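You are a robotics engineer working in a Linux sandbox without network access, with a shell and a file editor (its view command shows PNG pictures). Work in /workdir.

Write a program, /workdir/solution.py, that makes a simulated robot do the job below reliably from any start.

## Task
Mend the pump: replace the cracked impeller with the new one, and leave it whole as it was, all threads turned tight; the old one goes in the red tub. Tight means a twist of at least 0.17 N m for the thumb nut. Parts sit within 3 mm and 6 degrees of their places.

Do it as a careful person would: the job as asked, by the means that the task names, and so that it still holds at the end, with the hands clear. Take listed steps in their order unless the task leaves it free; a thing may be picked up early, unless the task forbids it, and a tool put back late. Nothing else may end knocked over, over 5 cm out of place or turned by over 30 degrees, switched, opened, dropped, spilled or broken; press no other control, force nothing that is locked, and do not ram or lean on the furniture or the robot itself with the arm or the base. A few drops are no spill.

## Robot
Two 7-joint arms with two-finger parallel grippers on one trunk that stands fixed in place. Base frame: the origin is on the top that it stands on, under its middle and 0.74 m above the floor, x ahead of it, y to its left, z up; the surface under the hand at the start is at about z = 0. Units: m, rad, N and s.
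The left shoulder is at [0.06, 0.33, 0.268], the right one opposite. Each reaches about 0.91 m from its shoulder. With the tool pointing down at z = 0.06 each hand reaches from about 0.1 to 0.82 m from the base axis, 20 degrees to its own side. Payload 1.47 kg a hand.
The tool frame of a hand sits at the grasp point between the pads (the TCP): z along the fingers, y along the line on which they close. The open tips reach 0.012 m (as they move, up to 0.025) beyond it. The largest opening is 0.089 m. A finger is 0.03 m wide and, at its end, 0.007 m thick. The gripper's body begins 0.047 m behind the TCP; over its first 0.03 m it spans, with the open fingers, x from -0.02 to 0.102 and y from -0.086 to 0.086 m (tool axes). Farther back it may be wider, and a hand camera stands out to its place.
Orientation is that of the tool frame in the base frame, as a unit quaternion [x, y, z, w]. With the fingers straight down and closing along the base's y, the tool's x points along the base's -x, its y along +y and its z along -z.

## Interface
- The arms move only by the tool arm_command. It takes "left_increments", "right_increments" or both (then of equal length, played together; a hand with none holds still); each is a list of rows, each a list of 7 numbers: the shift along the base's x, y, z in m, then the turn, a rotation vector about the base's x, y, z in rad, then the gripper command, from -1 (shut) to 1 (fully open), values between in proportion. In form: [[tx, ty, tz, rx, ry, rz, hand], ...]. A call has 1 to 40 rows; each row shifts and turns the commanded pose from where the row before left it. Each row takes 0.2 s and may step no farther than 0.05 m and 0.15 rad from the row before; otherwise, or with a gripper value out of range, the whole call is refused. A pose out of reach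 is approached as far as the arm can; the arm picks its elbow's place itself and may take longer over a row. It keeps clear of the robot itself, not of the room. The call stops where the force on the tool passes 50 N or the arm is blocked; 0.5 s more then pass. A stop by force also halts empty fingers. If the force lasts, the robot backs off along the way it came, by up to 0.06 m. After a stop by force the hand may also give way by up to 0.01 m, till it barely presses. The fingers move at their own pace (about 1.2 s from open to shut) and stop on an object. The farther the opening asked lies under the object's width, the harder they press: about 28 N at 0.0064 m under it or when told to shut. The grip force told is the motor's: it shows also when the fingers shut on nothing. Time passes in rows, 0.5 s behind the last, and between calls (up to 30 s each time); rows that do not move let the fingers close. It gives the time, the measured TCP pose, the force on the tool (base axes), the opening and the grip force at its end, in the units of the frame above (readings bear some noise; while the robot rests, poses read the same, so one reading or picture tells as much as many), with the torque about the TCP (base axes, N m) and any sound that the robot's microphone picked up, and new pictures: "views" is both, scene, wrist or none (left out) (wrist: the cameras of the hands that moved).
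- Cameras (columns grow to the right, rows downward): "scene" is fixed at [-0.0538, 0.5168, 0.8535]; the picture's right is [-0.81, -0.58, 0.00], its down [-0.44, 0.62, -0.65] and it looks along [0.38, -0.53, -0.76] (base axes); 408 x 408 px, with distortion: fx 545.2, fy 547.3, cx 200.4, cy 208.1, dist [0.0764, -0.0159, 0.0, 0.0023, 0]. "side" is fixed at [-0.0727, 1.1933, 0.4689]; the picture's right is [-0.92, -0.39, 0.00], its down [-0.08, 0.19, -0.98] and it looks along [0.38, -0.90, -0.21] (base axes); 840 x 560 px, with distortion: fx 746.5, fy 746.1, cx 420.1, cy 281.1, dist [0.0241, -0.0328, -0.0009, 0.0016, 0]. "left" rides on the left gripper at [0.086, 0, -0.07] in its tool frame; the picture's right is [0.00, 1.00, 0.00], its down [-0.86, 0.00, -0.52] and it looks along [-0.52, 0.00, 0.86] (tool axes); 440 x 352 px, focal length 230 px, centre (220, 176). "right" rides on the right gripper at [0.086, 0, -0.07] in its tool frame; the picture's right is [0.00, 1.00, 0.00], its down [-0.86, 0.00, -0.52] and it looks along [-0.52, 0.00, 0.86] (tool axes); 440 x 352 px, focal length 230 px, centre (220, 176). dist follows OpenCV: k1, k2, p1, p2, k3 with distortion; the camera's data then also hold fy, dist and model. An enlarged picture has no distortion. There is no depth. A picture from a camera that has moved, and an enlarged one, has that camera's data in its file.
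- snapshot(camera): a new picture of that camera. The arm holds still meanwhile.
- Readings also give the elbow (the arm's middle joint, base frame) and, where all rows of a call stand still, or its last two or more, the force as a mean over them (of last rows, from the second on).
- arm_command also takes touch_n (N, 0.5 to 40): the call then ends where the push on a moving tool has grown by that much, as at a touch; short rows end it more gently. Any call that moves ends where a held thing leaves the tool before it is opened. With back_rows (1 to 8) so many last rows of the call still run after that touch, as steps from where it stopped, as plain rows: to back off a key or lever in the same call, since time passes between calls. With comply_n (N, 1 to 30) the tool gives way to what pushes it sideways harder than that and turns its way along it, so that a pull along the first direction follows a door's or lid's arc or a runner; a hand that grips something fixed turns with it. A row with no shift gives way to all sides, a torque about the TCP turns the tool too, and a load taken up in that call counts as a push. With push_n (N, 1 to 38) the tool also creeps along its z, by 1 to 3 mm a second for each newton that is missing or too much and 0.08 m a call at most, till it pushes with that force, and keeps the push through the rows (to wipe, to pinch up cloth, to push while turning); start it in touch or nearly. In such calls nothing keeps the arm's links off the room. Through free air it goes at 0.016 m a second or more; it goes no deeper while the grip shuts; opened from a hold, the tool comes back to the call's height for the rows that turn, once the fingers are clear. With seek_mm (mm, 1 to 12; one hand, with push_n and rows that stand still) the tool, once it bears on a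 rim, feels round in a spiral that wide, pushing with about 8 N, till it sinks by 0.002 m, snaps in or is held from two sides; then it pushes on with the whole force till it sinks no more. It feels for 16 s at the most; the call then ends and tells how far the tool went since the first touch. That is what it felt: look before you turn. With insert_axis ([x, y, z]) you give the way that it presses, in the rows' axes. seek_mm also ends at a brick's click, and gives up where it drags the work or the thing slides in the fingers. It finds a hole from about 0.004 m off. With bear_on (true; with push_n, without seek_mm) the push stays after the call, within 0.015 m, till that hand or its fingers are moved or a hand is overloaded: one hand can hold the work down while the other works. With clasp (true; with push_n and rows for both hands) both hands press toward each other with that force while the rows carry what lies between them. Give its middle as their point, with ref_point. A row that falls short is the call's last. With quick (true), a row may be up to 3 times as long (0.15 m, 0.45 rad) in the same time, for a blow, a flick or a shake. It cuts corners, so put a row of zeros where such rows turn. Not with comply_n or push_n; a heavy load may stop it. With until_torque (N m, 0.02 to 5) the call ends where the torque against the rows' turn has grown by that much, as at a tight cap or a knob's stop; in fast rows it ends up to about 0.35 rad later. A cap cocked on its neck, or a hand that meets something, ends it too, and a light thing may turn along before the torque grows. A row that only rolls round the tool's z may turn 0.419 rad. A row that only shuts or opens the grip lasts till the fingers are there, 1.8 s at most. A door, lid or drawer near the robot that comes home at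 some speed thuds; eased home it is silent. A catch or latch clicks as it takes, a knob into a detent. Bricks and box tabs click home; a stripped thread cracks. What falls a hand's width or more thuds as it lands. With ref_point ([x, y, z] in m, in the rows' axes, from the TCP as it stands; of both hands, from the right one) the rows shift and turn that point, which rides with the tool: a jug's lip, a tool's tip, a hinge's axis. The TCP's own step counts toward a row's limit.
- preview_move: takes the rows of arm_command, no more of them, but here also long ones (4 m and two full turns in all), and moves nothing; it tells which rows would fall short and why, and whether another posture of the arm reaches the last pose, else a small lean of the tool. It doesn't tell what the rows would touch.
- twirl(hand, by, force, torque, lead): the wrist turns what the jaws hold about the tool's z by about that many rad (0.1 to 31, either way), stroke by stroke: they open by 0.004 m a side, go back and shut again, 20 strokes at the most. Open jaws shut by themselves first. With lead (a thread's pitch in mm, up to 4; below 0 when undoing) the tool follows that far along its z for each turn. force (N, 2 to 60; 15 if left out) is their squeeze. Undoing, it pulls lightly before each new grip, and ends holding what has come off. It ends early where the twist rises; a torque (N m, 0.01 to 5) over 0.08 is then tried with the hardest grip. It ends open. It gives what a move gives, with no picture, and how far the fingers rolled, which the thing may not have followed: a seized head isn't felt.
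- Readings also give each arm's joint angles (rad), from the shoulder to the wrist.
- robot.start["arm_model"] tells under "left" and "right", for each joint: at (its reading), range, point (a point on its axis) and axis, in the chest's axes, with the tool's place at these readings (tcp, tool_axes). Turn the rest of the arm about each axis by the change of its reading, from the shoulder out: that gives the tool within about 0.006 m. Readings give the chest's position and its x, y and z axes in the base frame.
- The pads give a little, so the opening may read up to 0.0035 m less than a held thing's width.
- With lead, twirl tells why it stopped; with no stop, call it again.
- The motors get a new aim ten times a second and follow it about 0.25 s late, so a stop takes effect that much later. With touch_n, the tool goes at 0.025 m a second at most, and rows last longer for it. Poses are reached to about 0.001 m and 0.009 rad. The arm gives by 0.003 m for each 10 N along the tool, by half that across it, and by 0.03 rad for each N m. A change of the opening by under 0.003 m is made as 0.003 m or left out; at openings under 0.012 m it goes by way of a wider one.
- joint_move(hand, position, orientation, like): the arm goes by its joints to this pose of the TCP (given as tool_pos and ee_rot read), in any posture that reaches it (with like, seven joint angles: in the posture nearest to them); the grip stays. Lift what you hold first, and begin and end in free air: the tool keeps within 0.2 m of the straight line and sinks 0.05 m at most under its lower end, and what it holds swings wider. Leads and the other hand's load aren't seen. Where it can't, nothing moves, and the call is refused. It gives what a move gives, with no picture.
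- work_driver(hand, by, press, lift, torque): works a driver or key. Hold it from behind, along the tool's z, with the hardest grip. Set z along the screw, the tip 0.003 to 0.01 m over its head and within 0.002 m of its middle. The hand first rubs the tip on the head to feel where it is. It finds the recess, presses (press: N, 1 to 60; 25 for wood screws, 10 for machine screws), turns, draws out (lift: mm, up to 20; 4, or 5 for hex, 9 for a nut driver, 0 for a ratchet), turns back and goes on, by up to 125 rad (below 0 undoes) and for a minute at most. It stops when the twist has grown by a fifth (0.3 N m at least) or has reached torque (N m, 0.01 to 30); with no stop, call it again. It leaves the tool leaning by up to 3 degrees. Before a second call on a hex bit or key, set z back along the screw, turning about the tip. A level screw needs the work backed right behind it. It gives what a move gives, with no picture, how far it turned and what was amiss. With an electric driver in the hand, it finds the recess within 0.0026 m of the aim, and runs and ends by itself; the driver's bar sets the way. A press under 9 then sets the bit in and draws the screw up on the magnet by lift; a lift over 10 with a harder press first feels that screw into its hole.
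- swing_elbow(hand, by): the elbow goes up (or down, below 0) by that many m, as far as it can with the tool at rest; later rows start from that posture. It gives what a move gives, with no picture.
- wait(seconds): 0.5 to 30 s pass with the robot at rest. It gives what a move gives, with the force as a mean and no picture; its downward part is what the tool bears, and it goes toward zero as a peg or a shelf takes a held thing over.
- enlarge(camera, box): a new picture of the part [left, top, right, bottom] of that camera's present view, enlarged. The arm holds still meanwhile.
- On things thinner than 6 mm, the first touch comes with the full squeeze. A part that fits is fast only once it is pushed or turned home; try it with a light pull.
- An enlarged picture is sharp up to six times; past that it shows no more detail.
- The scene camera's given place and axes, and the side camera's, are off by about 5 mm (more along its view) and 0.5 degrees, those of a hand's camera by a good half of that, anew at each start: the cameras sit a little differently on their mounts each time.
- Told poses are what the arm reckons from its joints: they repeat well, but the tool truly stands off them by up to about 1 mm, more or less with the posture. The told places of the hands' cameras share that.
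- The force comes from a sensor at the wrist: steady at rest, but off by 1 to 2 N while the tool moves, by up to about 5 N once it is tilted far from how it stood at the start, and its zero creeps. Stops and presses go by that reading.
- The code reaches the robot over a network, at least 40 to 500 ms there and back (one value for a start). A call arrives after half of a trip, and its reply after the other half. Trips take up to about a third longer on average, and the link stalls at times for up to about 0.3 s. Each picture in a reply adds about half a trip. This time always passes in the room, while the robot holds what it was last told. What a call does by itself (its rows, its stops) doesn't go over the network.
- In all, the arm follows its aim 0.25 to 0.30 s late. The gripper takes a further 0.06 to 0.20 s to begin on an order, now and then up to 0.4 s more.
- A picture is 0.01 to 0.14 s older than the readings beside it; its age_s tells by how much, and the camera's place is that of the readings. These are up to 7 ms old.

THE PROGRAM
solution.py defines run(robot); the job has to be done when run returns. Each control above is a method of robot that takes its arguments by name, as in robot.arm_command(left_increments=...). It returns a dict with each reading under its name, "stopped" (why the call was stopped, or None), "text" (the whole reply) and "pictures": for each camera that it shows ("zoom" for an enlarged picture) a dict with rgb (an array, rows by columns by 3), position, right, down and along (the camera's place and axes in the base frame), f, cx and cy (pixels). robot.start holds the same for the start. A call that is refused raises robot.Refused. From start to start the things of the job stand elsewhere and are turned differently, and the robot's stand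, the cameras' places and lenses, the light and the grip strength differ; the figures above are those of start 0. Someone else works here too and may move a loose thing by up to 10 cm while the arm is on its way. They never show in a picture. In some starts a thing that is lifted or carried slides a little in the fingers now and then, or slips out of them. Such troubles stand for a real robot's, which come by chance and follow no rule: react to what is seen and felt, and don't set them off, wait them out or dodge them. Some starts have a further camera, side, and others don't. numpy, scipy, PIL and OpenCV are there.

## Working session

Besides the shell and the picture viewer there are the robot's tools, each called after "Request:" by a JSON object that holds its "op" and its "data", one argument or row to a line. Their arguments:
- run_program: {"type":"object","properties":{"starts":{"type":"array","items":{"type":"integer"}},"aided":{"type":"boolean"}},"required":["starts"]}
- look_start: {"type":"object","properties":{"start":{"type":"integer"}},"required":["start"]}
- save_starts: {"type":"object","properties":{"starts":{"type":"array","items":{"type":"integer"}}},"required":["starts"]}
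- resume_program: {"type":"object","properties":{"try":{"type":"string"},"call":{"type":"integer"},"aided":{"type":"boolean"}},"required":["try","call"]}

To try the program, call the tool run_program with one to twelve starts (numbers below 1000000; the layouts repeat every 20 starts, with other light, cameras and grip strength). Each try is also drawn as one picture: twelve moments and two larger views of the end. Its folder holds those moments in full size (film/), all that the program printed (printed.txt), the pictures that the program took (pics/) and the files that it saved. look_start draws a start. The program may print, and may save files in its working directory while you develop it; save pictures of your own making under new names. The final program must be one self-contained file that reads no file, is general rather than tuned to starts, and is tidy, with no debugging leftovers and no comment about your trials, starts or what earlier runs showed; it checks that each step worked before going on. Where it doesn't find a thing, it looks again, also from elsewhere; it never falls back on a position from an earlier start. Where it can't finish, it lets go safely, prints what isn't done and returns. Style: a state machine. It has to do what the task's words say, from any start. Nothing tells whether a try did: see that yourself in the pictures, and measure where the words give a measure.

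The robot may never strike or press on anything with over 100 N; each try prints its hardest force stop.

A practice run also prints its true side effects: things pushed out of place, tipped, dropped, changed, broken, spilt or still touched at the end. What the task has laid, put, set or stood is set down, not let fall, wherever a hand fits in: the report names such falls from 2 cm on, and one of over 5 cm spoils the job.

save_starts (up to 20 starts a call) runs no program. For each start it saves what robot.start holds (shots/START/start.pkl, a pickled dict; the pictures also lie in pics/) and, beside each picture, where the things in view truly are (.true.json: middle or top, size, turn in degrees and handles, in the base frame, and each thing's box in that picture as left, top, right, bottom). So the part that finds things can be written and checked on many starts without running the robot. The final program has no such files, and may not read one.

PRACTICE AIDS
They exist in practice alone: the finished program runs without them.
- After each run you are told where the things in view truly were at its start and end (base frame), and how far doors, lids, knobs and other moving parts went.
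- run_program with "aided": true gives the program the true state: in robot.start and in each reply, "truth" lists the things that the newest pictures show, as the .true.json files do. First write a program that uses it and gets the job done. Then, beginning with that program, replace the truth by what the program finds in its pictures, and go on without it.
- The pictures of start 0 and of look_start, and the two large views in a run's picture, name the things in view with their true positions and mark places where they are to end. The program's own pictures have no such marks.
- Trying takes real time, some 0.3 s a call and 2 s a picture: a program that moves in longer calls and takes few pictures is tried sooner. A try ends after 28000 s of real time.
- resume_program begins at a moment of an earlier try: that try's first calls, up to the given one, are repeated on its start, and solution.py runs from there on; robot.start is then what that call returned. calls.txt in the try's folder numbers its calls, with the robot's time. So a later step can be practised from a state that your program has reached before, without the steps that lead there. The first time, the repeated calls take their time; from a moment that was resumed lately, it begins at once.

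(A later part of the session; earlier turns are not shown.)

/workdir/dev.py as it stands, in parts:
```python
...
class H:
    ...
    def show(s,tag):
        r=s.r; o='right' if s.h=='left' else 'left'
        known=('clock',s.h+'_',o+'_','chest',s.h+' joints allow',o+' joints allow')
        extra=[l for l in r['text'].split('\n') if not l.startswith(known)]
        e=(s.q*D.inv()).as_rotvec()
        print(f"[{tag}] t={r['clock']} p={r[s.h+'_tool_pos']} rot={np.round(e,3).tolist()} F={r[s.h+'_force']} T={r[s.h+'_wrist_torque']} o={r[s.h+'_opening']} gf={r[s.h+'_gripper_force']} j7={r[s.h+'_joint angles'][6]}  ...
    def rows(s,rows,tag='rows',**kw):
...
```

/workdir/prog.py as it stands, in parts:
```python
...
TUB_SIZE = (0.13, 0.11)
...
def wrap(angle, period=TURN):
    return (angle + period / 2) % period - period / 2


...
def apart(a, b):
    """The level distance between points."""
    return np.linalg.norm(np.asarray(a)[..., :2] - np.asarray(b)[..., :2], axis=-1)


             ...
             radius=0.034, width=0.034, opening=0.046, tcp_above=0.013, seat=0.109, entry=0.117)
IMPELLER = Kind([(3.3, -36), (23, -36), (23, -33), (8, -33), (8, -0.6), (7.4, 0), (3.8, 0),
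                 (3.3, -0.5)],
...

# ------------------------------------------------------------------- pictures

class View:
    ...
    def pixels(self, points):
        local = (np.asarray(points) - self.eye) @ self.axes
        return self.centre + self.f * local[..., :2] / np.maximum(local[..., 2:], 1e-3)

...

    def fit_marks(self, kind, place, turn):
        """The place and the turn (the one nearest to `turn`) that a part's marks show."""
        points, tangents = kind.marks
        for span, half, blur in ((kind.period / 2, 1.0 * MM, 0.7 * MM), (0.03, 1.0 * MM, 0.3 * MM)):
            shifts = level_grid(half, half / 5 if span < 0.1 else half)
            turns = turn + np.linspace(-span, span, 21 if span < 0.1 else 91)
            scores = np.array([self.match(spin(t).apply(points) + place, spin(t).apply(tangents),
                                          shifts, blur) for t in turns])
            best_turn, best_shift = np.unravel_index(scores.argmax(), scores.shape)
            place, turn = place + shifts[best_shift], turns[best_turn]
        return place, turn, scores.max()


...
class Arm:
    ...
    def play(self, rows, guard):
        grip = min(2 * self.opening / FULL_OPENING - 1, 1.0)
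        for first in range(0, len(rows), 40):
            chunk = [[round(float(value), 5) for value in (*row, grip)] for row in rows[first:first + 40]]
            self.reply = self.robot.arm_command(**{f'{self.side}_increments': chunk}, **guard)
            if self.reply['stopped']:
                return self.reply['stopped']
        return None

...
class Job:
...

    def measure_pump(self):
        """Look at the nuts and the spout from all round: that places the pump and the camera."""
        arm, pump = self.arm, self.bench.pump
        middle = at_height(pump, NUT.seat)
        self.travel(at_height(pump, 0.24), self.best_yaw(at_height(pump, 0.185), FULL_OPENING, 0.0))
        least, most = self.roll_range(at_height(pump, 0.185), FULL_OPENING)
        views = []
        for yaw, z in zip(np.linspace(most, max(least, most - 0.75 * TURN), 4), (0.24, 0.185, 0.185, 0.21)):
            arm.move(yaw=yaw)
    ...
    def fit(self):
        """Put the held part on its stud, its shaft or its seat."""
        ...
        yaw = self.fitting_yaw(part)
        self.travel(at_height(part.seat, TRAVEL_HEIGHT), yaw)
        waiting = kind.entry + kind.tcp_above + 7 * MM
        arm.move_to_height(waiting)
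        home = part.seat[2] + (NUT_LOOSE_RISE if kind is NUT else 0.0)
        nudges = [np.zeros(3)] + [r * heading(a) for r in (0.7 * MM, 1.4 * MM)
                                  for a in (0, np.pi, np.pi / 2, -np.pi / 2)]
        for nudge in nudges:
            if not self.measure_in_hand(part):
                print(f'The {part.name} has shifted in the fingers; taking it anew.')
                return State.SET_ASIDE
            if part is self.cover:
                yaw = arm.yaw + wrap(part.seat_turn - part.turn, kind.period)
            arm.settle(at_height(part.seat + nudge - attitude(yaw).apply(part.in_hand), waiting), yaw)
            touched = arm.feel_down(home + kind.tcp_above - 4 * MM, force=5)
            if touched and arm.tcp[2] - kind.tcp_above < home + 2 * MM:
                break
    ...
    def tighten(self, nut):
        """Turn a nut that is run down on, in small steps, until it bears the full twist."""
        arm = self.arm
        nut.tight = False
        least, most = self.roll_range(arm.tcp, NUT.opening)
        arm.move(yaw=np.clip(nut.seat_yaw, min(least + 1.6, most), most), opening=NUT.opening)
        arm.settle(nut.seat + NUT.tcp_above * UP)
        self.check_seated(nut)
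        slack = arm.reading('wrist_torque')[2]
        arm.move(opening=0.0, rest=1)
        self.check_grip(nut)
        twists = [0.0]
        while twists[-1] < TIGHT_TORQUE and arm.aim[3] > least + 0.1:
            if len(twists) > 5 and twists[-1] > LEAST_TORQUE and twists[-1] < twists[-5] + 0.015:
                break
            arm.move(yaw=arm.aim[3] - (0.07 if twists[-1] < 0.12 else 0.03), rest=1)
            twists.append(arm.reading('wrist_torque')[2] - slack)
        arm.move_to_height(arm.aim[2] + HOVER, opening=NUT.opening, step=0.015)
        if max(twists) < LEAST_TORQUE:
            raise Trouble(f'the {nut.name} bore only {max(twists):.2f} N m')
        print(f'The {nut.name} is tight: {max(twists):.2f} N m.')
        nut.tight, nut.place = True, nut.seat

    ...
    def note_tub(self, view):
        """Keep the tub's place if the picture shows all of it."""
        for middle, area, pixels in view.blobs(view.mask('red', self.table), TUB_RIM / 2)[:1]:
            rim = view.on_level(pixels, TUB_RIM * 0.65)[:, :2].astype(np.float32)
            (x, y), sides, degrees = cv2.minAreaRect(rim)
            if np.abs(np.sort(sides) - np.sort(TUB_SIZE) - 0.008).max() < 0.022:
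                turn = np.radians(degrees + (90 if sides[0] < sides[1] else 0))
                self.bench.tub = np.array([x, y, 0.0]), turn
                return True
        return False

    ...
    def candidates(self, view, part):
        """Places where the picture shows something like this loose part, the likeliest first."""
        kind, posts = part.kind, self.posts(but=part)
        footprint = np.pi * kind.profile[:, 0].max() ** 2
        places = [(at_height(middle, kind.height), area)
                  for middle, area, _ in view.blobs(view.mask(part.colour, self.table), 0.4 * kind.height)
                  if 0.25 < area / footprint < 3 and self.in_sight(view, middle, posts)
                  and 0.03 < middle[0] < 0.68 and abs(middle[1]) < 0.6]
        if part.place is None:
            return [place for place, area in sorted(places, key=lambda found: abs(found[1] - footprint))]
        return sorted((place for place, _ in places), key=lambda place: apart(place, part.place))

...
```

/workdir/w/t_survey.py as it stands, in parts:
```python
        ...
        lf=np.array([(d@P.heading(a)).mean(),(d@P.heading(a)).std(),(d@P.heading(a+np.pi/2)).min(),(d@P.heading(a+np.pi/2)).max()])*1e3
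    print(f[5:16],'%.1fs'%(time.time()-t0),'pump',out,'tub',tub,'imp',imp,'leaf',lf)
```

View /tmp/m.png

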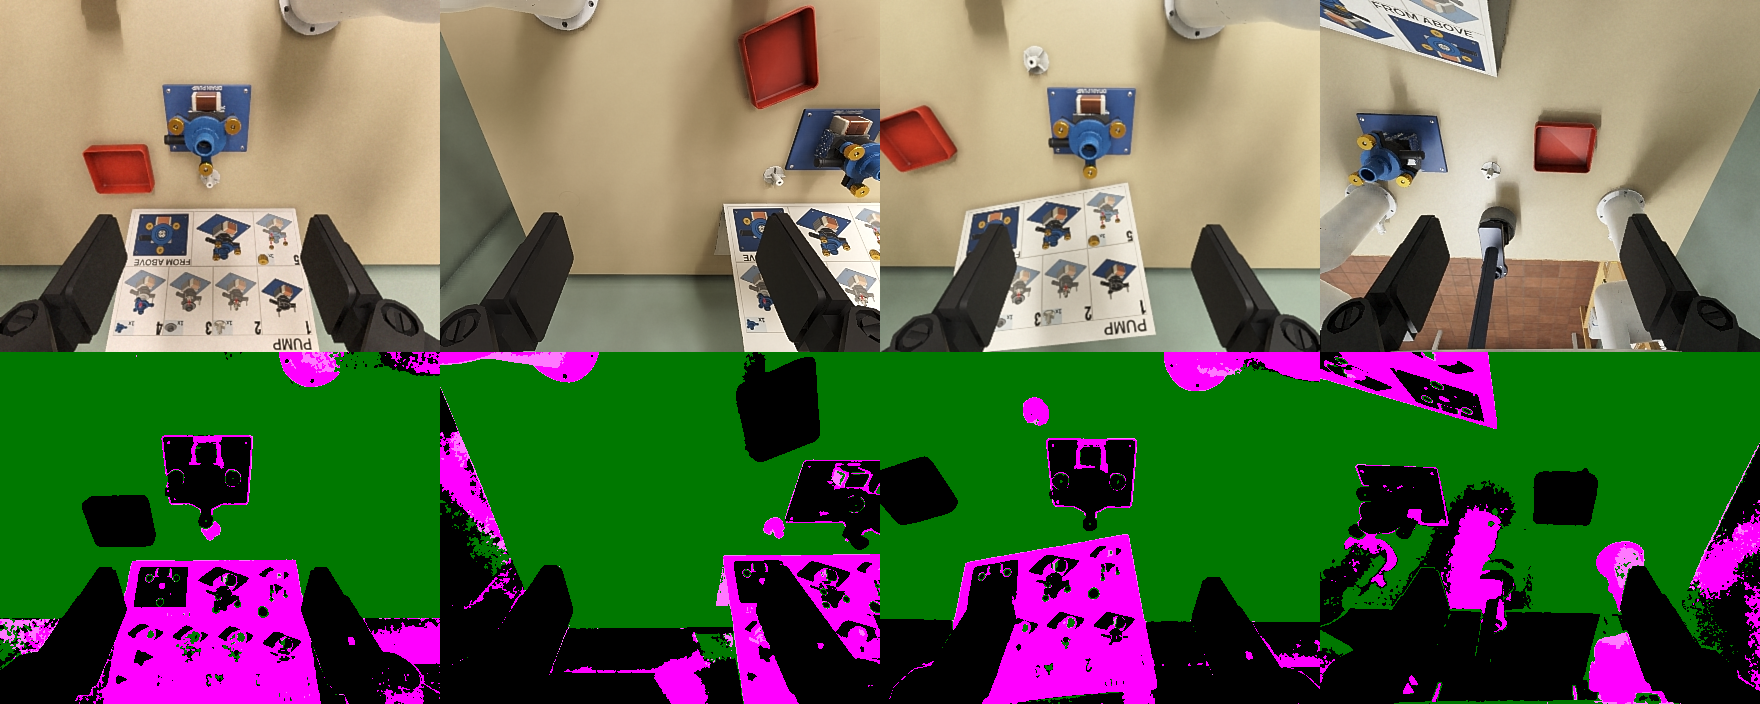

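```bash
cd /workdir; python - <<'E'
s=open('prog.py').read()
s=s.replace("""            if np.abs(np.sort(sides) - np.sort(TUB_SIZE) - 0.008).max() < 0.022:
""","""            whole = pixels.min() > 1 and np.all(pixels.max(axis=0) < np.array(view.rgb.shape[1::-1]) - 2)
            if whole and np.abs(np.sort(sides) - np.sort(TUB_SIZE) - 0.004).max() < 0.016:
""")
s=s.replace("""                  and 0.03 < middle[0] < 0.68 and abs(middle[1]) < 0.6]""","""                  and 0.03 < middle[0] < 0.68 and abs(middle[1]) < 0.6 and apart(middle, view.eye) < 0.45]""")
open('prog.py','w').write(s)
s=open('w/t_survey.py').read()
s=s.replace("'leaf',lf)","'leaf',len(F),lf)")
open('w/t_survey.py','w').write(s)
E
python w/t_survey.py | cut -c1-12,17-400 | sed 's/pump.*tub/tub/'
cat > w/wrap.py <<'E'
"""Development harness: runs prog.py with a log of every call, state and fit."""
import sys, importlib.util, shutil, traceback, pickle, time
import numpy as np
np.set_printoptions(linewidth=200, suppress=True, precision=4)
def load():
    shutil.copy('/workdir/prog.py', 'prog_used.py')
    spec = importlib.util.spec_from_file_location('prog', 'prog_used.py'); P = importlib.util.module_from_spec(spec); sys.modules['prog']=P; spec.loader.exec_module(P); return P
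class Spy:
    def __init__(s, robot, log): s._r = robot; s._log = log; s.start = robot.start; s.Refused = robot.Refused; s.n = 0; s.truth = []; s.clock = 0
    def __getattr__(s, name):
        def call(**kw):
            r = getattr(s._r, name)(**kw); s.n += 1
            if 'truth' in r and r.get('pictures'):
                s.truth = [t for t in r['truth'] if 'centre' in t]
            if 'right_tool_pos' in r:
                s.clock = r['clock']; h = 'left' if 'left_increments' in kw or kw.get('hand') == 'left' else 'right'
                rows = kw.get(h + '_increments', [])
                known = ('clock', 'left_', 'right_', 'chest', 'left joints allow', 'right joints allow')
                extra = ' | '.join(l for l in r['text'].split('\n') if not l.startswith(known))
                extra = extra.replace("the commanded pose now lies on the row's line, as far along as the tool got", '').replace('the force on the tool changed by as much as was asked', 'touch')
                d = np.sum(rows, 0)[:6] if rows else np.zeros(6)
                from scipy.spatial.transform import Rotation as R
                y = R.from_quat(r[h + '_ee_rot']).apply([0, 1, 0])
                s._log(f"  #{s.n} {h[0]} t={r['clock']:.0f} n={len(rows)} d={np.round(d[:3]*1e3,1).tolist()},{d[5]:.2f} p={r[h+'_tool_pos']} yaw={np.arctan2(-y[0],y[1]):.3f} F={r[h+'_force']} Tz={r[h+'_wrist_torque'][2]} o={r[h+'_opening']} gf={r[h+'_gripper_force']} j3={r[h+'_joint angles'][2]} j7={r[h+'_joint angles'][6]} {extra}")
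            else:
                s._log(f"  #{s.n} {name} {kw.get('box','')}")
                if s.truth: s._log('     T ' + '; '.join(f"{t['name']} {t['centre']} y{t['yaw']:.0f} t{t['tilt']}" for t in s.truth if t['name'] != 'leaflet'))
            return r
        return call
def run(robot, patch=None):
    P = load(); f = open('log.txt', 'w', buffering=1)
    def log(*a): print(*a, file=f)
    spy = Spy(robot, log); said = []
    def say(*a):
        log('SAY', *a); t = ' '.join(map(str, a))
        if 'is tight' not in t: said.append(f'{spy.n}:{t[:90]}')
    P.print = say
    def trace(cls, name, show):
        fn = getattr(cls, name, None)
        if fn is None: return
        def w(self, *a, **k):
            r = fn(self, *a, **k); show(self, a, r); return r
        setattr(cls, name, w)
    kn = lambda k: next(n for n in ('NUT', 'COVER', 'PLATE', 'IMPELLER') if getattr(P, n) is k)
    trace(P.View, 'fit_top', lambda s, a, r: log(f'     fit {kn(a[0])} {r[0]} d={np.round((r[0]-a[1])[:2]*1e3,1)} s={r[1]:.2f}'))
    trace(P.View, 'fit_marks', lambda s, a, r: log(f'     marks {kn(a[0])} d={np.round((r[0]-a[1])[:2]*1e3,1)} turn={r[1]:.3f} was={a[2]:.3f} s={r[2]:.2f}'))
    trace(P.Job, 'measure_in_hand', lambda s, a, r: log(f'     inhand {a[0].name} {np.round(a[0].in_hand*1e3,2)} {r}'))
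    trace(P.Job, 'measure_pump', lambda s, a, r: log('     MOUNT', s.arm.mount.tolist(), s.bench.pump))
    for st in P.State:
        fn = getattr(P.Job, st.name.lower(), None)
        if fn and st.name != 'CHOOSE':
            def w(self, fn=fn, st=st):
                log(f'STATE {st.name} {self.part.name if self.part else ""} #{spy.n} t={spy.clock:.0f}'); return fn(self)
            setattr(P.Job, st.name.lower(), w)
    if patch: patch(P, spy, log)
    try: P.run(spy)
    except Exception: log(traceback.format_exc()); said.append(traceback.format_exc()[-400:])
    print(' / '.join(said)[-600:])
E
cat > solution.py <<'E'
import sys; sys.path.insert(0,'/workdir/w')
import wrap
def run(robot): wrap.run(robot)
E
```

```text
011_start0/  tub [[-2, -9, 0], [-2, -1, 0]] imp [[3], [6]] leaf 109 None
011_start1/  tub [[0, 2, 0], [8, -6, 0]] imp [[6], [13]] leaf 100 [ -91.1    2.3 -216.4  224. ]
011_start10  tub [None, [4, -1, 0]] imp [[6], [3]] leaf 108 [ -91.3    1.5 -210.2  215.2]
011_start11  tub [None, [1, -5, 1]] imp [[], []] leaf 88 None
011_start2/  tub [None, [1, -4, 0]] imp [[1], [5]] leaf 107 None
011_start3/  tub [None, [-3, 3, 0]] imp [[7], [7]] leaf 106 None
011_start4/  tub [None, [0, -5, 0]] imp [[4], [8]] leaf 108 [ -94.7    1.4 -218.   213.6]
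011_start5/  tub [[0, -3, 0], [-6, 7, 0]] imp [[4], [10]] leaf 106 None
011_start6/  tub [[-3, 9, 0], [3, -1, 0]] imp [[9], [7]] leaf 105 None
011_start7/  tub [None, [5, -4, 0]] imp [[3], [3]] leaf 108 None
011_start8/  tub [[2, -3, 1], [-2, -5, 0]] imp [[5], [6]] leaf 110 None
011_start9/  tub [None, [6, 2, 0]] imp [[4], [1]] leaf 103 [ -89.9    1.5 -213.   221.6]
012_start1/  tub [[7, -7, 0], [7, -6, 0], [-1, -3, 0], None] imp [[7], [12], [5], [3]] leaf 107 [ -89.4    1.3 -215.2  208.4]
012_start11  tub [[0, -8, 0], [1, -5, 0], [-3, -2, 0], [2, -1, 0]] imp [[], [], [6], [2, 194]] leaf 91 [ -93.2    2.5 -217.9  202.6]
012_start13  tub [[1, -4, 0], [1, -5, 0], [-2, 2, 0], [11, 3, -1]] imp [[3], [8], [5], [46]] leaf 105 [ -97.1    1.  -210.7  213. ]
012_start15  tub [[6, 0, 0], [8, -5, 0], [8, -1, -1], None] imp [[3], [4], [3], []] leaf 104 [ -92.4    2.1 -211.2  216. ]
012_start4/  tub [[0, -6, 0], [0, -5, 0], [-7, -2, 0], [-2, -1, 0]] imp [[6], [8], [6], [1, 141]] leaf 107 [ -95.7    0.9 -217.8  208.9]
012_start5/  tub [[-6, 1, 0], [-6, 7, 0], [2, 6, 0], None] imp [[14], [12, 677], [13], [7]] leaf 109 [ -98.9    1.6 -202.2  222.7]
```

Request:
{"op": "run_program", "data": {
  "starts": [2,1,11],
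  "aided": true
}}

```text
start 2: the program ran to its end; ended at 409 s after 178 calls; force stops 0; side effects: none; picture: runs/013_start2/film.png
truly, at the start (base frame, m): new impeller middle [0.17, -0.065, 0.018], turned 0.0 degrees; inlet plate middle [0.274, 0.1, 0.097], turned -90.0 degrees; pump cover middle [0.287, 0.1, 0.116], turned -90.0 degrees; thumb nut middle [0.326, 0.1, 0.11], turned -90.0 degrees; thumb nut middle [0.248, 0.145, 0.11], turned -90.0 degrees; thumb nut middle [0.248, 0.055, 0.11], turned -90.0 degrees; cracked impeller middle [0.274, 0.1, 0.088], turned -90.0 degrees; red tub top [0.415, -0.242, 0.004], turned -77.0 degrees; red tub middle [0.415, -0.242, 0.018], turned -77.0 degrees; leaflet middle [0.595, 0.183, 0.133], turned -96.0 degrees
truly, at the end (base frame, m): new impeller middle [0.17, -0.065, 0.018], turned 0.0 degrees; inlet plate middle [0.274, 0.1, 0.097], turned -92.0 degrees; pump cover middle [0.287, 0.099, 0.116], turned -90.0 degrees; thumb nut middle [0.231, 0.26, 0.009], turned 18.0 degrees; thumb nut middle [0.315, -0.06, 0.009], turned 65.0 degrees; thumb nut middle [0.135, 0.195, 0.009], turned 21.0 degrees; cracked impeller middle [0.274, 0.1, 0.088], turned -90.0 degrees; red tub top [0.415, -0.242, 0.004], turned -77.0 degrees; red tub middle [0.415, -0.242, 0.018], turned -77.0 degrees
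156:LIFT_OUT: the cover is not in the hand / 178:Not finished: the cover was not found. / 178:Not done: the thumb nut 1 is on the table. / 178:Not done: the thumb nut 2 is on the table. / 178:Not done: the thumb nut 3 is on the table. / 178:Not done: the cover is astray. / 178:Not done: the cracked impeller is in the pump. / 178:Not done: the new impeller is on the table.

start 1: the program ran to its end; ended at 643 s after 411 calls; force stops 0; side effects: none; picture: runs/013_start1/film.png
truly, at the start (base frame, m): new impeller middle [0.327, 0.104, 0.018], turned -119.0 degrees; inlet plate middle [0.224, 0.2, 0.097], turned -90.0 degrees; pump cover middle [0.237, 0.2, 0.116], turned -90.0 degrees; thumb nut middle [0.276, 0.2, 0.11], turned -90.0 degrees; thumb nut middle [0.198, 0.245, 0.11], turned -90.0 degrees; thumb nut middle [0.198, 0.155, 0.11], turned -90.0 degrees; red tub top [0.194, -0.056, 0.004], turned -170.0 degrees; leaflet middle [0.497, 0.212, 0.133], turned -96.0 degrees; red tub middle [0.194, -0.056, 0.018], turned -170.0 degrees
truly, at the end (base frame, m): new impeller middle [0.327, 0.104, 0.018], turned -119.0 degrees; inlet plate middle [0.459, -0.145, 0.013], turned -92.0 degrees; pump cover middle [0.472, -0.146, 0.032], turned -90.0 degrees; thumb nut middle [0.136, 0.055, 0.009], turned 152.0 degrees; thumb nut middle [0.316, 0.018, 0.009], turned -31.0 degrees; thumb nut middle [0.35, -0.071, 0.009], turned 65.0 degrees; cracked impeller middle [0.224, 0.2, 0.088], turned -90.0 degrees; red tub top [0.194, -0.056, 0.004], turned -170.0 degrees; red tub middle [0.194, -0.056, 0.018], turned -170.0 degrees
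hould be / 397:LIFT_OUT: the inlet plate is not seen where it should be / 401:LIFT_OUT: the inlet plate is not seen where it should be / 405:LIFT_OUT: the inlet plate is not seen where it should be / 409:LIFT_OUT: the inlet plate is not seen where it should be / 411:Not finished: too many steps went wrong. / 411:Not done: the thumb nut 1 is on the table. / 411:Not done: the thumb nut 2 is on the table. / 411:Not done: the thumb nut 3 is on the table. / 411:Not done: the cover is on the table. / 411:Not done: the cracked impeller is in the pump. / 411:Not done: the new impeller is on the table.

start 11: the program ran to its end; ended at 454 s after 301 calls; force stops 0; side effects: none; picture: runs/013_start11/film.png
truly, at the start (base frame, m): new impeller middle [0.437, 0.076, 0.018], turned -179.0 degrees; inlet plate middle [0.324, 0.05, 0.097], turned -90.0 degrees; pump cover middle [0.337, 0.05, 0.116], turned -90.0 degrees; thumb nut middle [0.376, 0.05, 0.11], turned -90.0 degrees; thumb nut middle [0.298, 0.095, 0.11], turned -90.0 degrees; thumb nut middle [0.298, 0.005, 0.11], turned -90.0 degrees; cracked impeller middle [0.324, 0.05, 0.088], turned -90.0 degrees; red tub top [0.366, -0.183, 0.004], turned -119.0 degrees; red tub middle [0.366, -0.183, 0.018], turned -119.0 degrees
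truly, at the end (base frame, m): new impeller middle [0.437, 0.076, 0.018], turned -179.0 degrees; inlet plate middle [0.201, -0.109, 0.013], turned -90.0 degrees; pump cover middle [0.213, -0.11, 0.032], turned -90.0 degrees; thumb nut middle [0.166, 0.095, 0.009], turned 6.0 degrees; thumb nut middle [0.284, 0.21, 0.009], turned -2.0 degrees; thumb nut middle [0.165, 0.001, 0.009], turned 99.0 degrees; cracked impeller middle [0.324, 0.05, 0.088], turned -90.0 degrees; red tub top [0.366, -0.183, 0.004], turned -119.0 degrees; red tub middle [0.366, -0.183, 0.018], turned -119.0 degrees
hould be / 287:LIFT_OUT: the inlet plate is not seen where it should be / 291:LIFT_OUT: the inlet plate is not seen where it should be / 295:LIFT_OUT: the inlet plate is not seen where it should be / 299:LIFT_OUT: the inlet plate is not seen where it should be / 301:Not finished: too many steps went wrong. / 301:Not done: the thumb nut 1 is on the table. / 301:Not done: the thumb nut 2 is on the table. / 301:Not done: the thumb nut 3 is on the table. / 301:Not done: the cover is on the table. / 301:Not done: the cracked impeller is in the pump. / 301:Not done: the new impeller is on the table.
```

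```bash
cd /workdir; for s in 2 11; do echo == $s; awk '/STATE LIFT_OUT cover/{c++} c==1' runs/013_start$s/log.txt | head -32 | grep -v '^     T' | cut -c1-260; done; grep -h MOUNT runs/013*/log.txt
```

```text
== 2
STATE LIFT_OUT cover #146 t=340
  #147 r t=342 n=8 d=[0.0, 0.0, 286.2],0.00 p=[0.1355, 0.1945, 0.3548] yaw=0.561 F=[0.1, 0.0, 0.3] Tz=0.01 o=0.0335 gf=0.1 j3=0.731 j7=-2.166 
  #148 r t=345 n=6 d=[137.2, -95.0, 0.0],-0.57 p=[0.2725, 0.0996, 0.3552] yaw=0.000 F=[0.0, 0.2, 0.2] Tz=0.0 o=0.0457 gf=0.1 j3=0.553 j7=-2.03 
  #149 r t=347 n=5 d=[0.0, 0.0, -173.0],0.00 p=[0.2722, 0.1002, 0.1822] yaw=-0.002 F=[-0.2, 0.1, 0.2] Tz=0.01 o=0.0457 gf=0.0 j3=0.557 j7=-1.981 
  #150 enlarge [98, 90, 340, 284]
     fit COVER [0.2724 0.1    0.139 ] d=[0.2 0. ] s=0.60
     marks COVER d=[-0.6 -0.6] turn=-0.005 was=0.001 s=0.35
  #151 r t=348 n=1 d=[0.2, 0.0, 0.0],0.00 p=[0.272, 0.1001, 0.182] yaw=-0.002 F=[-0.1, 0.1, 0.0] Tz=0.0 o=0.0457 gf=0.2 j3=0.557 j7=-1.981 
  #152 r t=351 n=8 d=[0.0, 0.0, -40.0],0.00 p=[0.2722, 0.1, 0.142] yaw=-0.002 F=[-0.1, 0.2, 0.1] Tz=0.0 o=0.0457 gf=0.1 j3=0.55 j7=-1.946 
  #153 enlarge [159, 201, 280, 298]
     fit COVER [0.2724 0.1    0.139 ] d=[0. 0.] s=0.64
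  #154 r t=352 n=1 d=[0.0, 0.0, 0.0],0.00 p=[0.2722, 0.1, 0.1422] yaw=-0.002 F=[0.0, 0.1, 0.2] Tz=0.0 o=0.0457 gf=0.1 j3=0.552 j7=-1.946 
  #155 r t=354 n=2 d=[0.0, 0.0, 0.0],0.00 p=[0.2722, 0.1, 0.1421] yaw=-0.002 F=[-0.1, 0.1, 0.2] Tz=0.0 o=0.0299 gf=27.6 j3=0.552 j7=-1.946 
  #156 r t=357 n=8 d=[0.0, 0.0, 30.0],0.00 p=[0.2719, 0.1003, 0.1724] yaw=-0.002 F=[0.0, 0.2, 0.0] Tz=0.0 o=0.0 gf=5.8 j3=0.56 j7=-1.972 stopped in row 8 (right hand): the held thing left the tool; the commanded pose is now the measured one
SAY LIFT_OUT: the cover is not in the hand
STATE RECOVER cover #156 t=357
  #157 r t=358 n=2 d=[0.0, 0.0, 33.0],0.00 p=[0.2719, 0.1001, 0.2054] yaw=-0.002 F=[0.0, 0.0, 0.1] Tz=0.0 o=0.0 gf=21.8 j3=0.564 j7=-1.997 
STATE PICK_UP cover #157 t=358
  #158 r t=361 n=3 d=[-0.5, 0.3, 45.0],-0.00 p=[0.2715, 0.1004, 0.2512] yaw=-0.002 F=[-0.3, 0.2, -0.1] Tz=0.0 o=0.0889 gf=0.1 j3=0.562 j7=-2.016 
  #159 snapshot 
  #160 r t=367 n=23 d=[0.0, 0.0, 80.0],-3.14 p=[0.2709, 0.1003, 0.3305] yaw=3.136 F=[-0.1, 0.2, 0.2] Tz=0.0 o=0.0889 gf=0.1 j3=0.553 j7=1.122 
  #161 snapshot 
  #162 r t=372 n=23 d=[-81.9, -0.3, 90.0],3.14 p=[0.1893, 0.1008, 0.4204] yaw=-0.002 F=[-0.2, 0.2, 0.3] Tz=0.0 o=0.0889 gf=0.1 j3=0.565 j7=-1.887 
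  #163 snapshot 
  #164 r t=375 n=6 d=[0.0, -240.0, 0.0],0.00 p=[0.1893, -0.1407, 0.4202] yaw=-0.004 F=[-0.2, 0.0, 0.2] Tz=-0.01 o=0.0889 gf=0.2 j3=0.147 j7=-2.334 
  #165 snapshot 
== 11
STATE LIFT_OUT cover #154 t=310
  #155 r t=311 n=4 d=[0.0, 0.0, 135.0],0.00 p=[0.1654, -0.0009, 0.2046] yaw=1.932 F=[0.2, 0.4, 0.2] Tz=0.01 o=0.0344 gf=0.1 j3=1.014 j7=1.848 
  #156 r t=318 n=29 d=[158.7, 48.8, 0.0],3.83 p=[0.3243, 0.0483, 0.2052] yaw=-0.524 F=[-0.4, 0.3, 0.4] Tz=0.02 o=0.0464 gf=0.0 j3=0.677 j7=-1.658 
  #157 r t=318 n=1 d=[0.0, 0.0, -23.0],0.00 p=[0.3237, 0.0493, 0.1824] yaw=-0.526 F=[-0.4, 1.0, 0.7] Tz=0.02 o=0.0464 gf=0.1 j3=0.681 j7=-1.634 
  #158 enlarge [96, 87, 344, 285]
     fit COVER [0.3231 0.0489 0.139 ] d=[-0.6  0.1] s=0.64
     marks COVER d=[-1.  -0.4] turn=0.003 was=0.000 s=0.37
  #159 r t=319 n=1 d=[-0.6, 0.1, 0.0],0.00 p=[0.323, 0.0482, 0.1818] yaw=-0.526 F=[-0.3, 0.7, 0.2] Tz=0.02 o=0.0464 gf=0.1 j3=0.681 j7=-1.635 
  #160 r t=320 n=1 d=[0.1, 0.5, 0.1],0.00 p=[0.3233, 0.0493, 0.1818] yaw=-0.526 F=[-0.3, 0.3, 0.4] Tz=0.02 o=0.0464 gf=0.0 j3=0.681 j7=-1.632 
  #161 r t=322 n=8 d=[0.0, 0.0, -40.0],0.00 p=[0.3227, 0.0495, 0.1421] yaw=-0.526 F=[-0.3, 0.3, 0.5] Tz=0.02 o=0.0464 gf=0.1 j3=0.675 j7=-1.585 
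  #162 enlarge [157, 201, 282, 301]
     fit COVER [0.3236 0.0489 0.139 ] d=[0.5 0. ] s=0.57
  #163 r t=323 n=1 d=[0.5, 0.0, 0.0],0.00 p=[0.324, 0.0491, 0.1417] yaw=-0.526 F=[0.2, 0.4, 0.5] Tz=0.02 o=0.0464 gf=0.0 j3=0.674 j7=-1.587 
  #164 r t=324 n=1 d=[-0.3, -0.2, 0.2],0.00 p=[0.3238, 0.0492, 0.1417] yaw=-0.526 F=[0.1, 0.3, 0.5] Tz=0.02 o=0.0464 gf=0.1 j3=0.674 j7=-1.587 
  #165 r t=325 n=1 d=[-0.2, -0.2, 0.2],0.00 p=[0.3238, 0.0492, 0.1417] yaw=-0.526 F=[0.1, 0.2, 0.5] Tz=0.02 o=0.0464 gf=0.0 j3=0.674 j7=-1.587 
  #166 r t=326 n=1 d=[-0.2, -0.2, 0.2],0.00 p=[0.3226, 0.0483, 0.1428] yaw=-0.526 F=[0.1, 0.6, 0.4] Tz=0.02 o=0.0464 gf=0.1 j3=0.675 j7=-1.588 
  #167 r t=327 n=1 d=[0.7, 0.4, -0.6],0.00 p=[0.3239, 0.0489, 0.1415] yaw=-0.526 F=[0.1, 0.2, 0.1] Tz=0.02 o=0.0464 gf=0.1 j3=0.674 j7=-1.587 
  #168 r t=328 n=2 d=[0.0, 0.0, 0.0],0.00 p=[0.3239, 0.0489, 0.1415] yaw=-0.526 F=[0.1, 0.2, 0.2] Tz=0.03 o=0.0288 gf=27.3 j3=0.674 j7=-1.587 
  #169 r t=330 n=8 d=[0.0, 0.0, 30.0],0.00 p=[0.3233, 0.0491, 0.1721] yaw=-0.526 F=[0.2, 0.5, -0.6] Tz=0.01 o=0.0288 gf=27.7 j3=0.679 j7=-1.623 
  #170 r t=331 n=1 d=[0.0, 0.0, 33.0],0.00 p=[0.3242, 0.0491, 0.2054] yaw=-0.526 F=[-0.2, 0.5, -0.4] Tz=0.02 o=0.0288 gf=28.3 j3=0.674 j7=-1.653 
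STATE SET_ASIDE cover #170 t=331
  #171 r t=333 n=6 d=[-123.6, -158.9, 0.0],-0.00 p=[0.1997, -0.11, 0.2039] yaw=-0.528 F=[0.3, 0.4, 0.4] Tz=0.02 o=0.0288 gf=27.8 j3=0.463 j7=-1.95 
  #172 r t=334 n=3 d=[0.0, 0.0, -101.0],0.00 p=[0.1994, -0.1098, 0.1038] yaw=-0.526 F=[-0.2, 0.5, -0.4] Tz=0.02 o=0.0288 gf=28.1 j3=0.599 j7=-1.953 
  #173 r t=337 n=9 d=[0.0, 0.0, -43.0],0.00 p=[0.2003, -0.1099, 0.061] yaw=-0.526 F=[0.3, 0.2, -0.4] Tz=0.02 o=0.0288 gf=28.0 j3=0.66 j7=-1.946 
  #174 r t=338 n=12 d=[0.0, 0.0, -24.0],0.00 p=[0.2006, -0.1096, 0.0576] yaw=-0.526 F=[-0.1, 0.4, 0.4] Tz=0.02 o=0.0288 gf=27.3 j3=0.665 j7=-1.944 stopped in row 4 (right hand): touch; 
  #175 r t=340 n=4 d=[0.0, 0.0, 40.0],0.00 p=[0.1998, -0.1099, 0.0976] yaw=-0.526 F=[0.0, 0.3, 0.3] Tz=0.02 o=0.046 gf=0.0 j3=0.592 j7=-1.946 
STATE LIFT_OUT inlet plate #175 t=340
  #176 r t=341 n=3 d=[0.0, 0.0, 107.4],0.00 p=[0.2001, -0.1105, 0.2056] yaw=-0.526 F=[0.0, 1.2, 0.4] Tz=0.03 o=0.046 gf=0.2 j3=0.452 j7=-1.943 
  #177 r t=344 n=6 d=[123.7, 158.8, 0.0],0.26 p=[0.3235, 0.0484, 0.2052] yaw=-0.263 F=[0.0, 0.6, 0.4] Tz=0.02 o=0.046 gf=0.0 j3=0.618 j7=-1.916 
  #178 r t=345 n=2 d=[0.0, 0.0, -43.0],0.00 p=[0.3242, 0.0485, 0.1625] yaw=-0.265 F=[0.2, 0.5, 0.6] Tz=0.03 o=0.046 gf=0.1 j3=0.618 j7=-1.878 
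     MOUNT [0.001982621146923459, -0.0021467725445221985, -0.0036489817586888985, -0.002231762316969245, 0.008338403833392074, 0.0027579108391109293] [ 0.2249  0.2003 -0.0021]
     MOUNT [-0.00010913407171169994, 0.0006520426010633362, -0.0025943197934479877, -0.0011892581922841115, 0.004195357590436409, 0.0025560142398618957] [0.3237 0.0488 0.0005]
     MOUNT [0.0004975096278427246, 0.0016417472256056906, -0.006020742678923814, 0.004936482601884572, -4.810316810190167e-06, -0.00021092139898073152] [0.2722 0.1    0.0006]
```

```bash
cd /workdir; awk '/STATE UNSCREW thumb nut 2/{c++} c==1' runs/013_start1/log.txt | head -62 | grep -v '^     T' | cut -c1-200; ls runs/013_start11/film
```

```text
STATE UNSCREW thumb nut 2 #54 t=123
  #55 r t=125 n=8 d=[0.0, 0.0, 286.2],0.00 p=[0.1348, 0.0545, 0.3553] yaw=3.054 F=[0.0, 0.2, -0.5] Tz=-0.01 o=0.0346 gf=0.0 j3=0.36 j7=1.363 
  #56 r t=131 n=25 d=[64.0, 190.4, 0.0],3.50 p=[0.1985, 0.2457, 0.3557] yaw=0.261 F=[0.1, 0.0, -0.1] Tz=-0.02 o=0.0346 gf=0.0 j3=0.436 j7=-1.963 
  #57 r t=133 n=5 d=[0.0, 0.0, -184.0],0.00 p=[0.1986, 0.2453, 0.1705] yaw=0.261 F=[-0.1, 0.1, -0.1] Tz=-0.01 o=0.0346 gf=0.1 j3=0.438 j7=-1.925 
  #58 enlarge [173, 160, 258, 228]
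     fit NUT [0.1991 0.2458 0.119 ] d=[0.1 0.4] s=0.47
  #59 r t=134 n=1 d=[0.1, 0.4, 0.0],0.00 p=[0.199, 0.2458, 0.171] yaw=0.261 F=[-0.1, 0.2, -0.1] Tz=0.0 o=0.0346 gf=0.1 j3=0.438 j7=-1.925 
  #60 r t=136 n=8 d=[0.0, 0.0, -40.0],0.00 p=[0.199, 0.2461, 0.1311] yaw=0.261 F=[0.0, 0.0, 0.3] Tz=-0.01 o=0.0346 gf=0.1 j3=0.429 j7=-1.908 
  #61 enlarge [162, 197, 266, 280]
     fit NUT [0.1989 0.2454 0.119 ] d=[-0.2 -0.4] s=0.52
  #62 r t=137 n=1 d=[-0.2, -0.4, 0.0],0.00 p=[0.1989, 0.246, 0.131] yaw=0.261 F=[-0.2, -0.1, 0.0] Tz=-0.01 o=0.0346 gf=0.0 j3=0.429 j7=-1.908 
  #63 r t=138 n=1 d=[0.0, -0.4, 0.0],0.00 p=[0.198, 0.2455, 0.1314] yaw=0.261 F=[-0.2, 0.4, 0.7] Tz=-0.01 o=0.0346 gf=0.1 j3=0.429 j7=-1.906 
  #64 r t=139 n=1 d=[0.7, -0.1, -0.3],0.00 p=[0.1985, 0.2448, 0.1313] yaw=0.261 F=[-0.6, 0.2, 0.8] Tz=-0.03 o=0.0346 gf=0.0 j3=0.429 j7=-1.908 
  #65 r t=140 n=1 d=[0.3, 0.4, -0.2],0.00 p=[0.1992, 0.2456, 0.1314] yaw=0.261 F=[-1.0, -1.1, 2.7] Tz=-0.03 o=0.0346 gf=0.6 j3=0.393 j7=-1.922 
  #66 r t=140 n=1 d=[0.0, 0.0, 0.0],0.00 p=[0.1992, 0.2456, 0.1314] yaw=0.261 F=[-0.5, -1.0, 2.5] Tz=-0.04 o=0.0346 gf=0.3 j3=0.393 j7=-1.922 
  #67 r t=141 n=1 d=[0.0, 0.0, 0.0],0.00 p=[0.1992, 0.2456, 0.1314] yaw=0.261 F=[-0.8, -1.0, 2.8] Tz=-0.04 o=0.0346 gf=0.0 j3=0.393 j7=-1.922 
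  #68 r t=143 n=4 d=[0.0, 0.0, 0.0],0.93 p=[0.1979, 0.2466, 0.131] yaw=1.191 F=[-2.7, 3.5, 0.4] Tz=-0.03 o=0.023 gf=27.7 j3=0.576 j7=-2.777 
  #69 r t=146 n=4 d=[0.0, 0.0, 0.0],-0.93 p=[0.1999, 0.2454, 0.1314] yaw=0.257 F=[0.2, 0.0, 2.2] Tz=-0.02 o=0.0346 gf=0.0 j3=0.426 j7=-1.906 
  #70 r t=146 n=1 d=[0.0, 0.0, 0.1],0.00 p=[0.1998, 0.2455, 0.1314] yaw=0.261 F=[0.0, -0.4, 2.5] Tz=-0.03 o=0.0346 gf=0.1 j3=0.426 j7=-1.909 
  #71 r t=147 n=1 d=[-0.6, -0.1, -0.2],0.00 p=[0.1998, 0.2456, 0.1313] yaw=0.261 F=[0.8, -1.2, 3.0] Tz=-0.01 o=0.0349 gf=0.5 j3=0.426 j7=-1.908 
  #72 r t=148 n=1 d=[-0.6, -0.1, -0.1],0.00 p=[0.1996, 0.2454, 0.1314] yaw=0.261 F=[1.6, 0.4, 2.7] Tz=0.02 o=0.0346 gf=0.1 j3=0.426 j7=-1.908 
  #73 r t=149 n=1 d=[-0.5, 0.0, -0.2],0.00 p=[0.1995, 0.2454, 0.1314] yaw=0.263 F=[1.5, 0.2, 2.8] Tz=0.04 o=0.0346 gf=0.1 j3=0.426 j7=-1.908 
  #74 r t=151 n=4 d=[0.0, 0.0, 0.0],0.93 p=[0.1972, 0.2458, 0.131] yaw=1.191 F=[-1.2, 0.7, 2.8] Tz=-0.01 o=0.023 gf=27.8 j3=0.578 j7=-2.775 
  #75 r t=153 n=4 d=[0.0, 0.0, 0.0],-0.93 p=[0.1975, 0.246, 0.1303] yaw=0.261 F=[-0.6, 1.0, 0.7] Tz=-0.01 o=0.0338 gf=0.2 j3=0.429 j7=-1.908 
  #76 r t=154 n=1 d=[0.0, 0.0, 0.1],0.00 p=[0.1974, 0.2459, 0.1303] yaw=0.265 F=[-1.8, 1.2, 0.5] Tz=-0.04 o=0.0338 gf=0.1 j3=0.431 j7=-1.911 
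  #77 r t=155 n=1 d=[1.1, -0.3, 0.7],0.00 p=[0.1985, 0.2454, 0.1308] yaw=0.265 F=[-2.0, 1.6, -0.2] Tz=-0.04 o=0.0338 gf=0.1 j3=0.431 j7=-1.915 
  #78 r t=157 n=4 d=[0.0, 0.0, 0.0],0.93 p=[0.1979, 0.2464, 0.1311] yaw=1.191 F=[-2.5, 5.2, 0.0] Tz=-0.03 o=0.023 gf=27.8 j3=0.574 j7=-2.782 
  #79 r t=159 n=4 d=[0.0, 0.0, 0.0],-0.93 p=[0.1992, 0.2451, 0.1316] yaw=0.261 F=[0.5, 0.7, 2.2] Tz=0.01 o=0.0346 gf=0.0 j3=0.422 j7=-1.908 
  #80 r t=160 n=1 d=[0.0, 0.0, 0.2],0.00 p=[0.199, 0.245, 0.1316] yaw=0.265 F=[0.9, 1.0, 2.7] Tz=0.02 o=0.0346 gf=0.0 j3=0.424 j7=-1.911 
  #81 r t=162 n=4 d=[0.0, 0.0, 0.0],0.93 p=[0.1972, 0.2455, 0.1316] yaw=1.197 F=[-2.7, 0.1, 0.9] Tz=-0.03 o=0.023 gf=28.0 j3=0.578 j7=-2.787 
  #82 r t=164 n=4 d=[0.0, 0.0, 0.0],-0.93 p=[0.1991, 0.2452, 0.1316] yaw=0.263 F=[0.1, 0.0, 1.5] Tz=0.0 o=0.0331 gf=0.0 j3=0.426 j7=-1.913 
  #83 r t=164 n=1 d=[0.0, 0.0, 0.1],0.00 p=[0.1991, 0.2454, 0.1316] yaw=0.263 F=[-0.2, -0.2, 0.5] Tz=-0.01 o=0.0335 gf=0.0 j3=0.426 j7=-1.913 
  #84 r t=166 n=4 d=[0.0, 0.0, 0.0],0.93 p=[0.1979, 0.2471, 0.1319] yaw=1.187 F=[-1.4, 4.0, 0.5] Tz=-0.04 o=0.0245 gf=28.0 j3=0.569 j7=-2.777 
  #85 r t=169 n=4 d=[0.0, 0.0, 0.0],-0.93 p=[0.1996, 0.2448, 0.1316] yaw=0.255 F=[-0.1, 0.1, 0.6] Tz=0.0 o=0.0346 gf=0.1 j3=0.419 j7=-1.908 
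  #86 r t=169 n=1 d=[0.0, 0.0, 0.1],0.00 p=[0.1989, 0.2449, 0.1314] yaw=0.263 F=[0.2, -0.2, 0.6] Tz=-0.01 o=0.0346 gf=0.2 j3=0.422 j7=-1.913 
  #87 r t=171 n=4 d=[0.0, 0.0, 0.0],0.93 p=[0.1977, 0.2468, 0.132] yaw=1.191 F=[-1.5, 4.5, 0.2] Tz=-0.04 o=0.0248 gf=28.1 j3=0.572 j7=-2.78 
  #88 r t=174 n=4 d=[0.0, 0.0, 0.0],-0.93 p=[0.1992, 0.245, 0.1315] yaw=0.261 F=[0.3, 0.1, 0.0] Tz=-0.01 o=0.0338 gf=0.1 j3=0.424 j7=-1.911 
  #89 r t=174 n=1 d=[0.0, 0.0, 0.1],0.00 p=[0.1989, 0.2451, 0.1315] yaw=0.263 F=[-0.3, 0.3, 0.2] Tz=-0.01 o=0.0335 gf=0.0 j3=0.426 j7=-1.913 
  #90 r t=176 n=4 d=[0.0, 0.0, 0.0],0.93 p=[0.1981, 0.2468, 0.1319] yaw=1.184 F=[-0.8, 4.9, 0.0] Tz=-0.04 o=0.0248 gf=28.0 j3=0.578 j7=-2.773 
  #91 r t=178 n=4 d=[0.0, 0.0, 0.0],-0.93 p=[0.1983, 0.2449, 0.1316] yaw=0.261 F=[0.0, 0.0, 0.2] Tz=-0.01 o=0.0338 gf=0.0 j3=0.429 j7=-1.909 
  #92 r t=179 n=1 d=[0.0, 0.0, 0.1],0.00 p=[0.1988, 0.2449, 0.1319] yaw=0.263 F=[0.2, 0.0, -0.2] Tz=-0.01 o=0.0338 gf=0.0 j3=0.431 j7=-1.913 
  #93 r t=181 n=4 d=[0.0, 0.0, 0.0],0.93 p=[0.1979, 0.2465, 0.1322] yaw=1.191 F=[-1.4, 3.4, -0.2] Tz=-0.04 o=0.0245 gf=27.9 j3=0.586 j7=-2.775 
  #94 r t=183 n=4 d=[0.0, 0.0, 0.0],-0.93 p=[0.1982, 0.2452, 0.1319] yaw=0.259 F=[-0.1, -0.3, -0.1] Tz=0.0 o=0.0335 gf=0.0 j3=0.438 j7=-1.906 
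  #95 r t=184 n=1 d=[0.0, 0.0, 0.1],0.00 p=[0.1987, 0.2454, 0.1321] yaw=0.261 F=[-0.2, -0.1, 0.0] Tz=0.0 o=0.0335 gf=0.1 j3=0.438 j7=-1.909 
  #96 r t=186 n=4 d=[0.0, 0.0, 0.0],0.93 p=[0.1977, 0.2464, 0.1321] yaw=1.191 F=[-2.3, 3.8, 0.1] Tz=-0.04 o=0.023 gf=27.5 j3=0.585 j7=-2.777 
  #97 r t=188 n=4 d=[0.0, 0.0, 0.0],-0.93 p=[0.1988, 0.2456, 0.1316] yaw=0.261 F=[-0.3, 0.2, 0.3] Tz=-0.01 o=0.0335 gf=0.1 j3=0.436 j7=-1.908 
  #98 r t=189 n=1 d=[0.0, 0.0, 0.2],0.00 p=[0.1991, 0.2453, 0.1312] yaw=0.261 F=[0.0, 0.3, 0.1] Tz=0.0 o=0.0335 gf=0.2 j3=0.436 j7=-1.909 
  #99 r t=191 n=4 d=[0.0, 0.0, 0.0],0.93 p=[0.1982, 0.2472, 0.1325] yaw=1.191 F=[-1.7, 4.1, 0.1] Tz=-0.03 o=0.023 gf=27.6 j3=0.581 j7=-2.777 
  #100 r t=193 n=4 d=[0.0, 0.0, 0.0],-0.93 p=[0.1991, 0.2453, 0.1319] yaw=0.259 F=[-0.3, 0.0, 0.4] Tz=0.0 o=0.0346 gf=0.1 j3=0.433 j7=-1.909 
  #101 r t=194 n=1 d=[0.0, 0.0, 0.1],0.00 p=[0.1991, 0.2452, 0.1318] yaw=0.261 F=[-0.3, -0.2, 0.5] Tz=-0.01 o=0.0346 gf=0.0 j3=0.435 j7=-1.913 
  #102 r t=196 n=4 d=[0.0, 0.0, 0.0],0.93 p=[0.1976, 0.2458, 0.1319] yaw=1.188 F=[-3.0, 2.4, -0.1] Tz=-0.03 o=0.023 gf=27.8 j3=0.579 j7=-2.779 
  #103 r t=198 n=4 d=[0.0, 0.0, 0.0],-0.93 p=[0.1989, 0.2453, 0.1317] yaw=0.255 F=[0.3, -0.4, 0.4] Tz=-0.02 o=0.0335 gf=0.0 j3=0.428 j7=-1.904 
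  #104 r t=198 n=1 d=[0.0, 0.0, 0.1],0.00 p=[0.1988, 0.2454, 0.1317] yaw=0.261 F=[-0.2, 0.0, 0.3] Tz=-0.01 o=0.0335 gf=0.0 j3=0.429 j7=-1.908 
  #105 r t=200 n=4 d=[0.0, 0.0, 0.0],0.93 p=[0.1977, 0.2465, 0.1319] yaw=1.191 F=[-1.2, 6.0, 0.3] Tz=-0.01 o=0.0245 gf=27.4 j3=0.613 j7=-2.768 
  #106 r t=203 n=4 d=[0.0, 0.0, 0.0],-0.93 p=[0.1995, 0.2447, 0.1317] yaw=0.261 F=[-0.2, 0.0, 0.3] Tz=0.0 o=0.0346 gf=0.0 j3=0.461 j7=-1.901 
  #107 r t=204 n=1 d=[0.0, 0.0, 0.1],0.00 p=[0.1986, 0.2456, 0.1318] yaw=0.261 F=[-0.2, 0.1, 0.2] Tz=0.0 o=0.0346 gf=0.0 j3=0.461 j7=-1.899 
  #108 r t=206 n=4 d=[0.0, 0.0, 0.0],0.93 p=[0.1978, 0.2466, 0.132] yaw=1.188 F=[-1.1, 5.6, 0.1] Tz=-0.04 o=0.0248 gf=27.6 j3=0.639 j7=-2.749 
  #109 r t=208 n=4 d=[0.0, 0.0, 0.0],-0.93 p=[0.1998, 0.2447, 0.1323] yaw=0.259 F=[-0.1, -0.4, -0.2] Tz=-0.01 o=0.0338 gf=0.1 j3=0.487 j7=-1.887 
  #110 r t=209 n=1 d=[0.0, 0.0, 0.1],0.00 p=[0.1991, 0.2447, 0.1322] yaw=0.263 F=[-0.2, -0.2, 0.2] Tz=-0.01 o=0.0338 gf=0.0 j3=0.489 j7=-1.89 
  #111 r t=210 n=1 d=[-0.1, 0.5, 0.2],0.00 p=[0.1991, 0.2447, 0.1322] yaw=0.263 F=[-0.1, -0.1, 0.3] Tz=-0.01 o=0.0338 gf=0.2 j3=0.489 j7=-1.89 
00_0s.png
01_23s.png
02_45s.png
03_76s.png
04_110s.png
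05_131s.png
06_168s.png
07_204s.png
08_257s.png
09_318s.png
10_375s.png
11_454s.png
```

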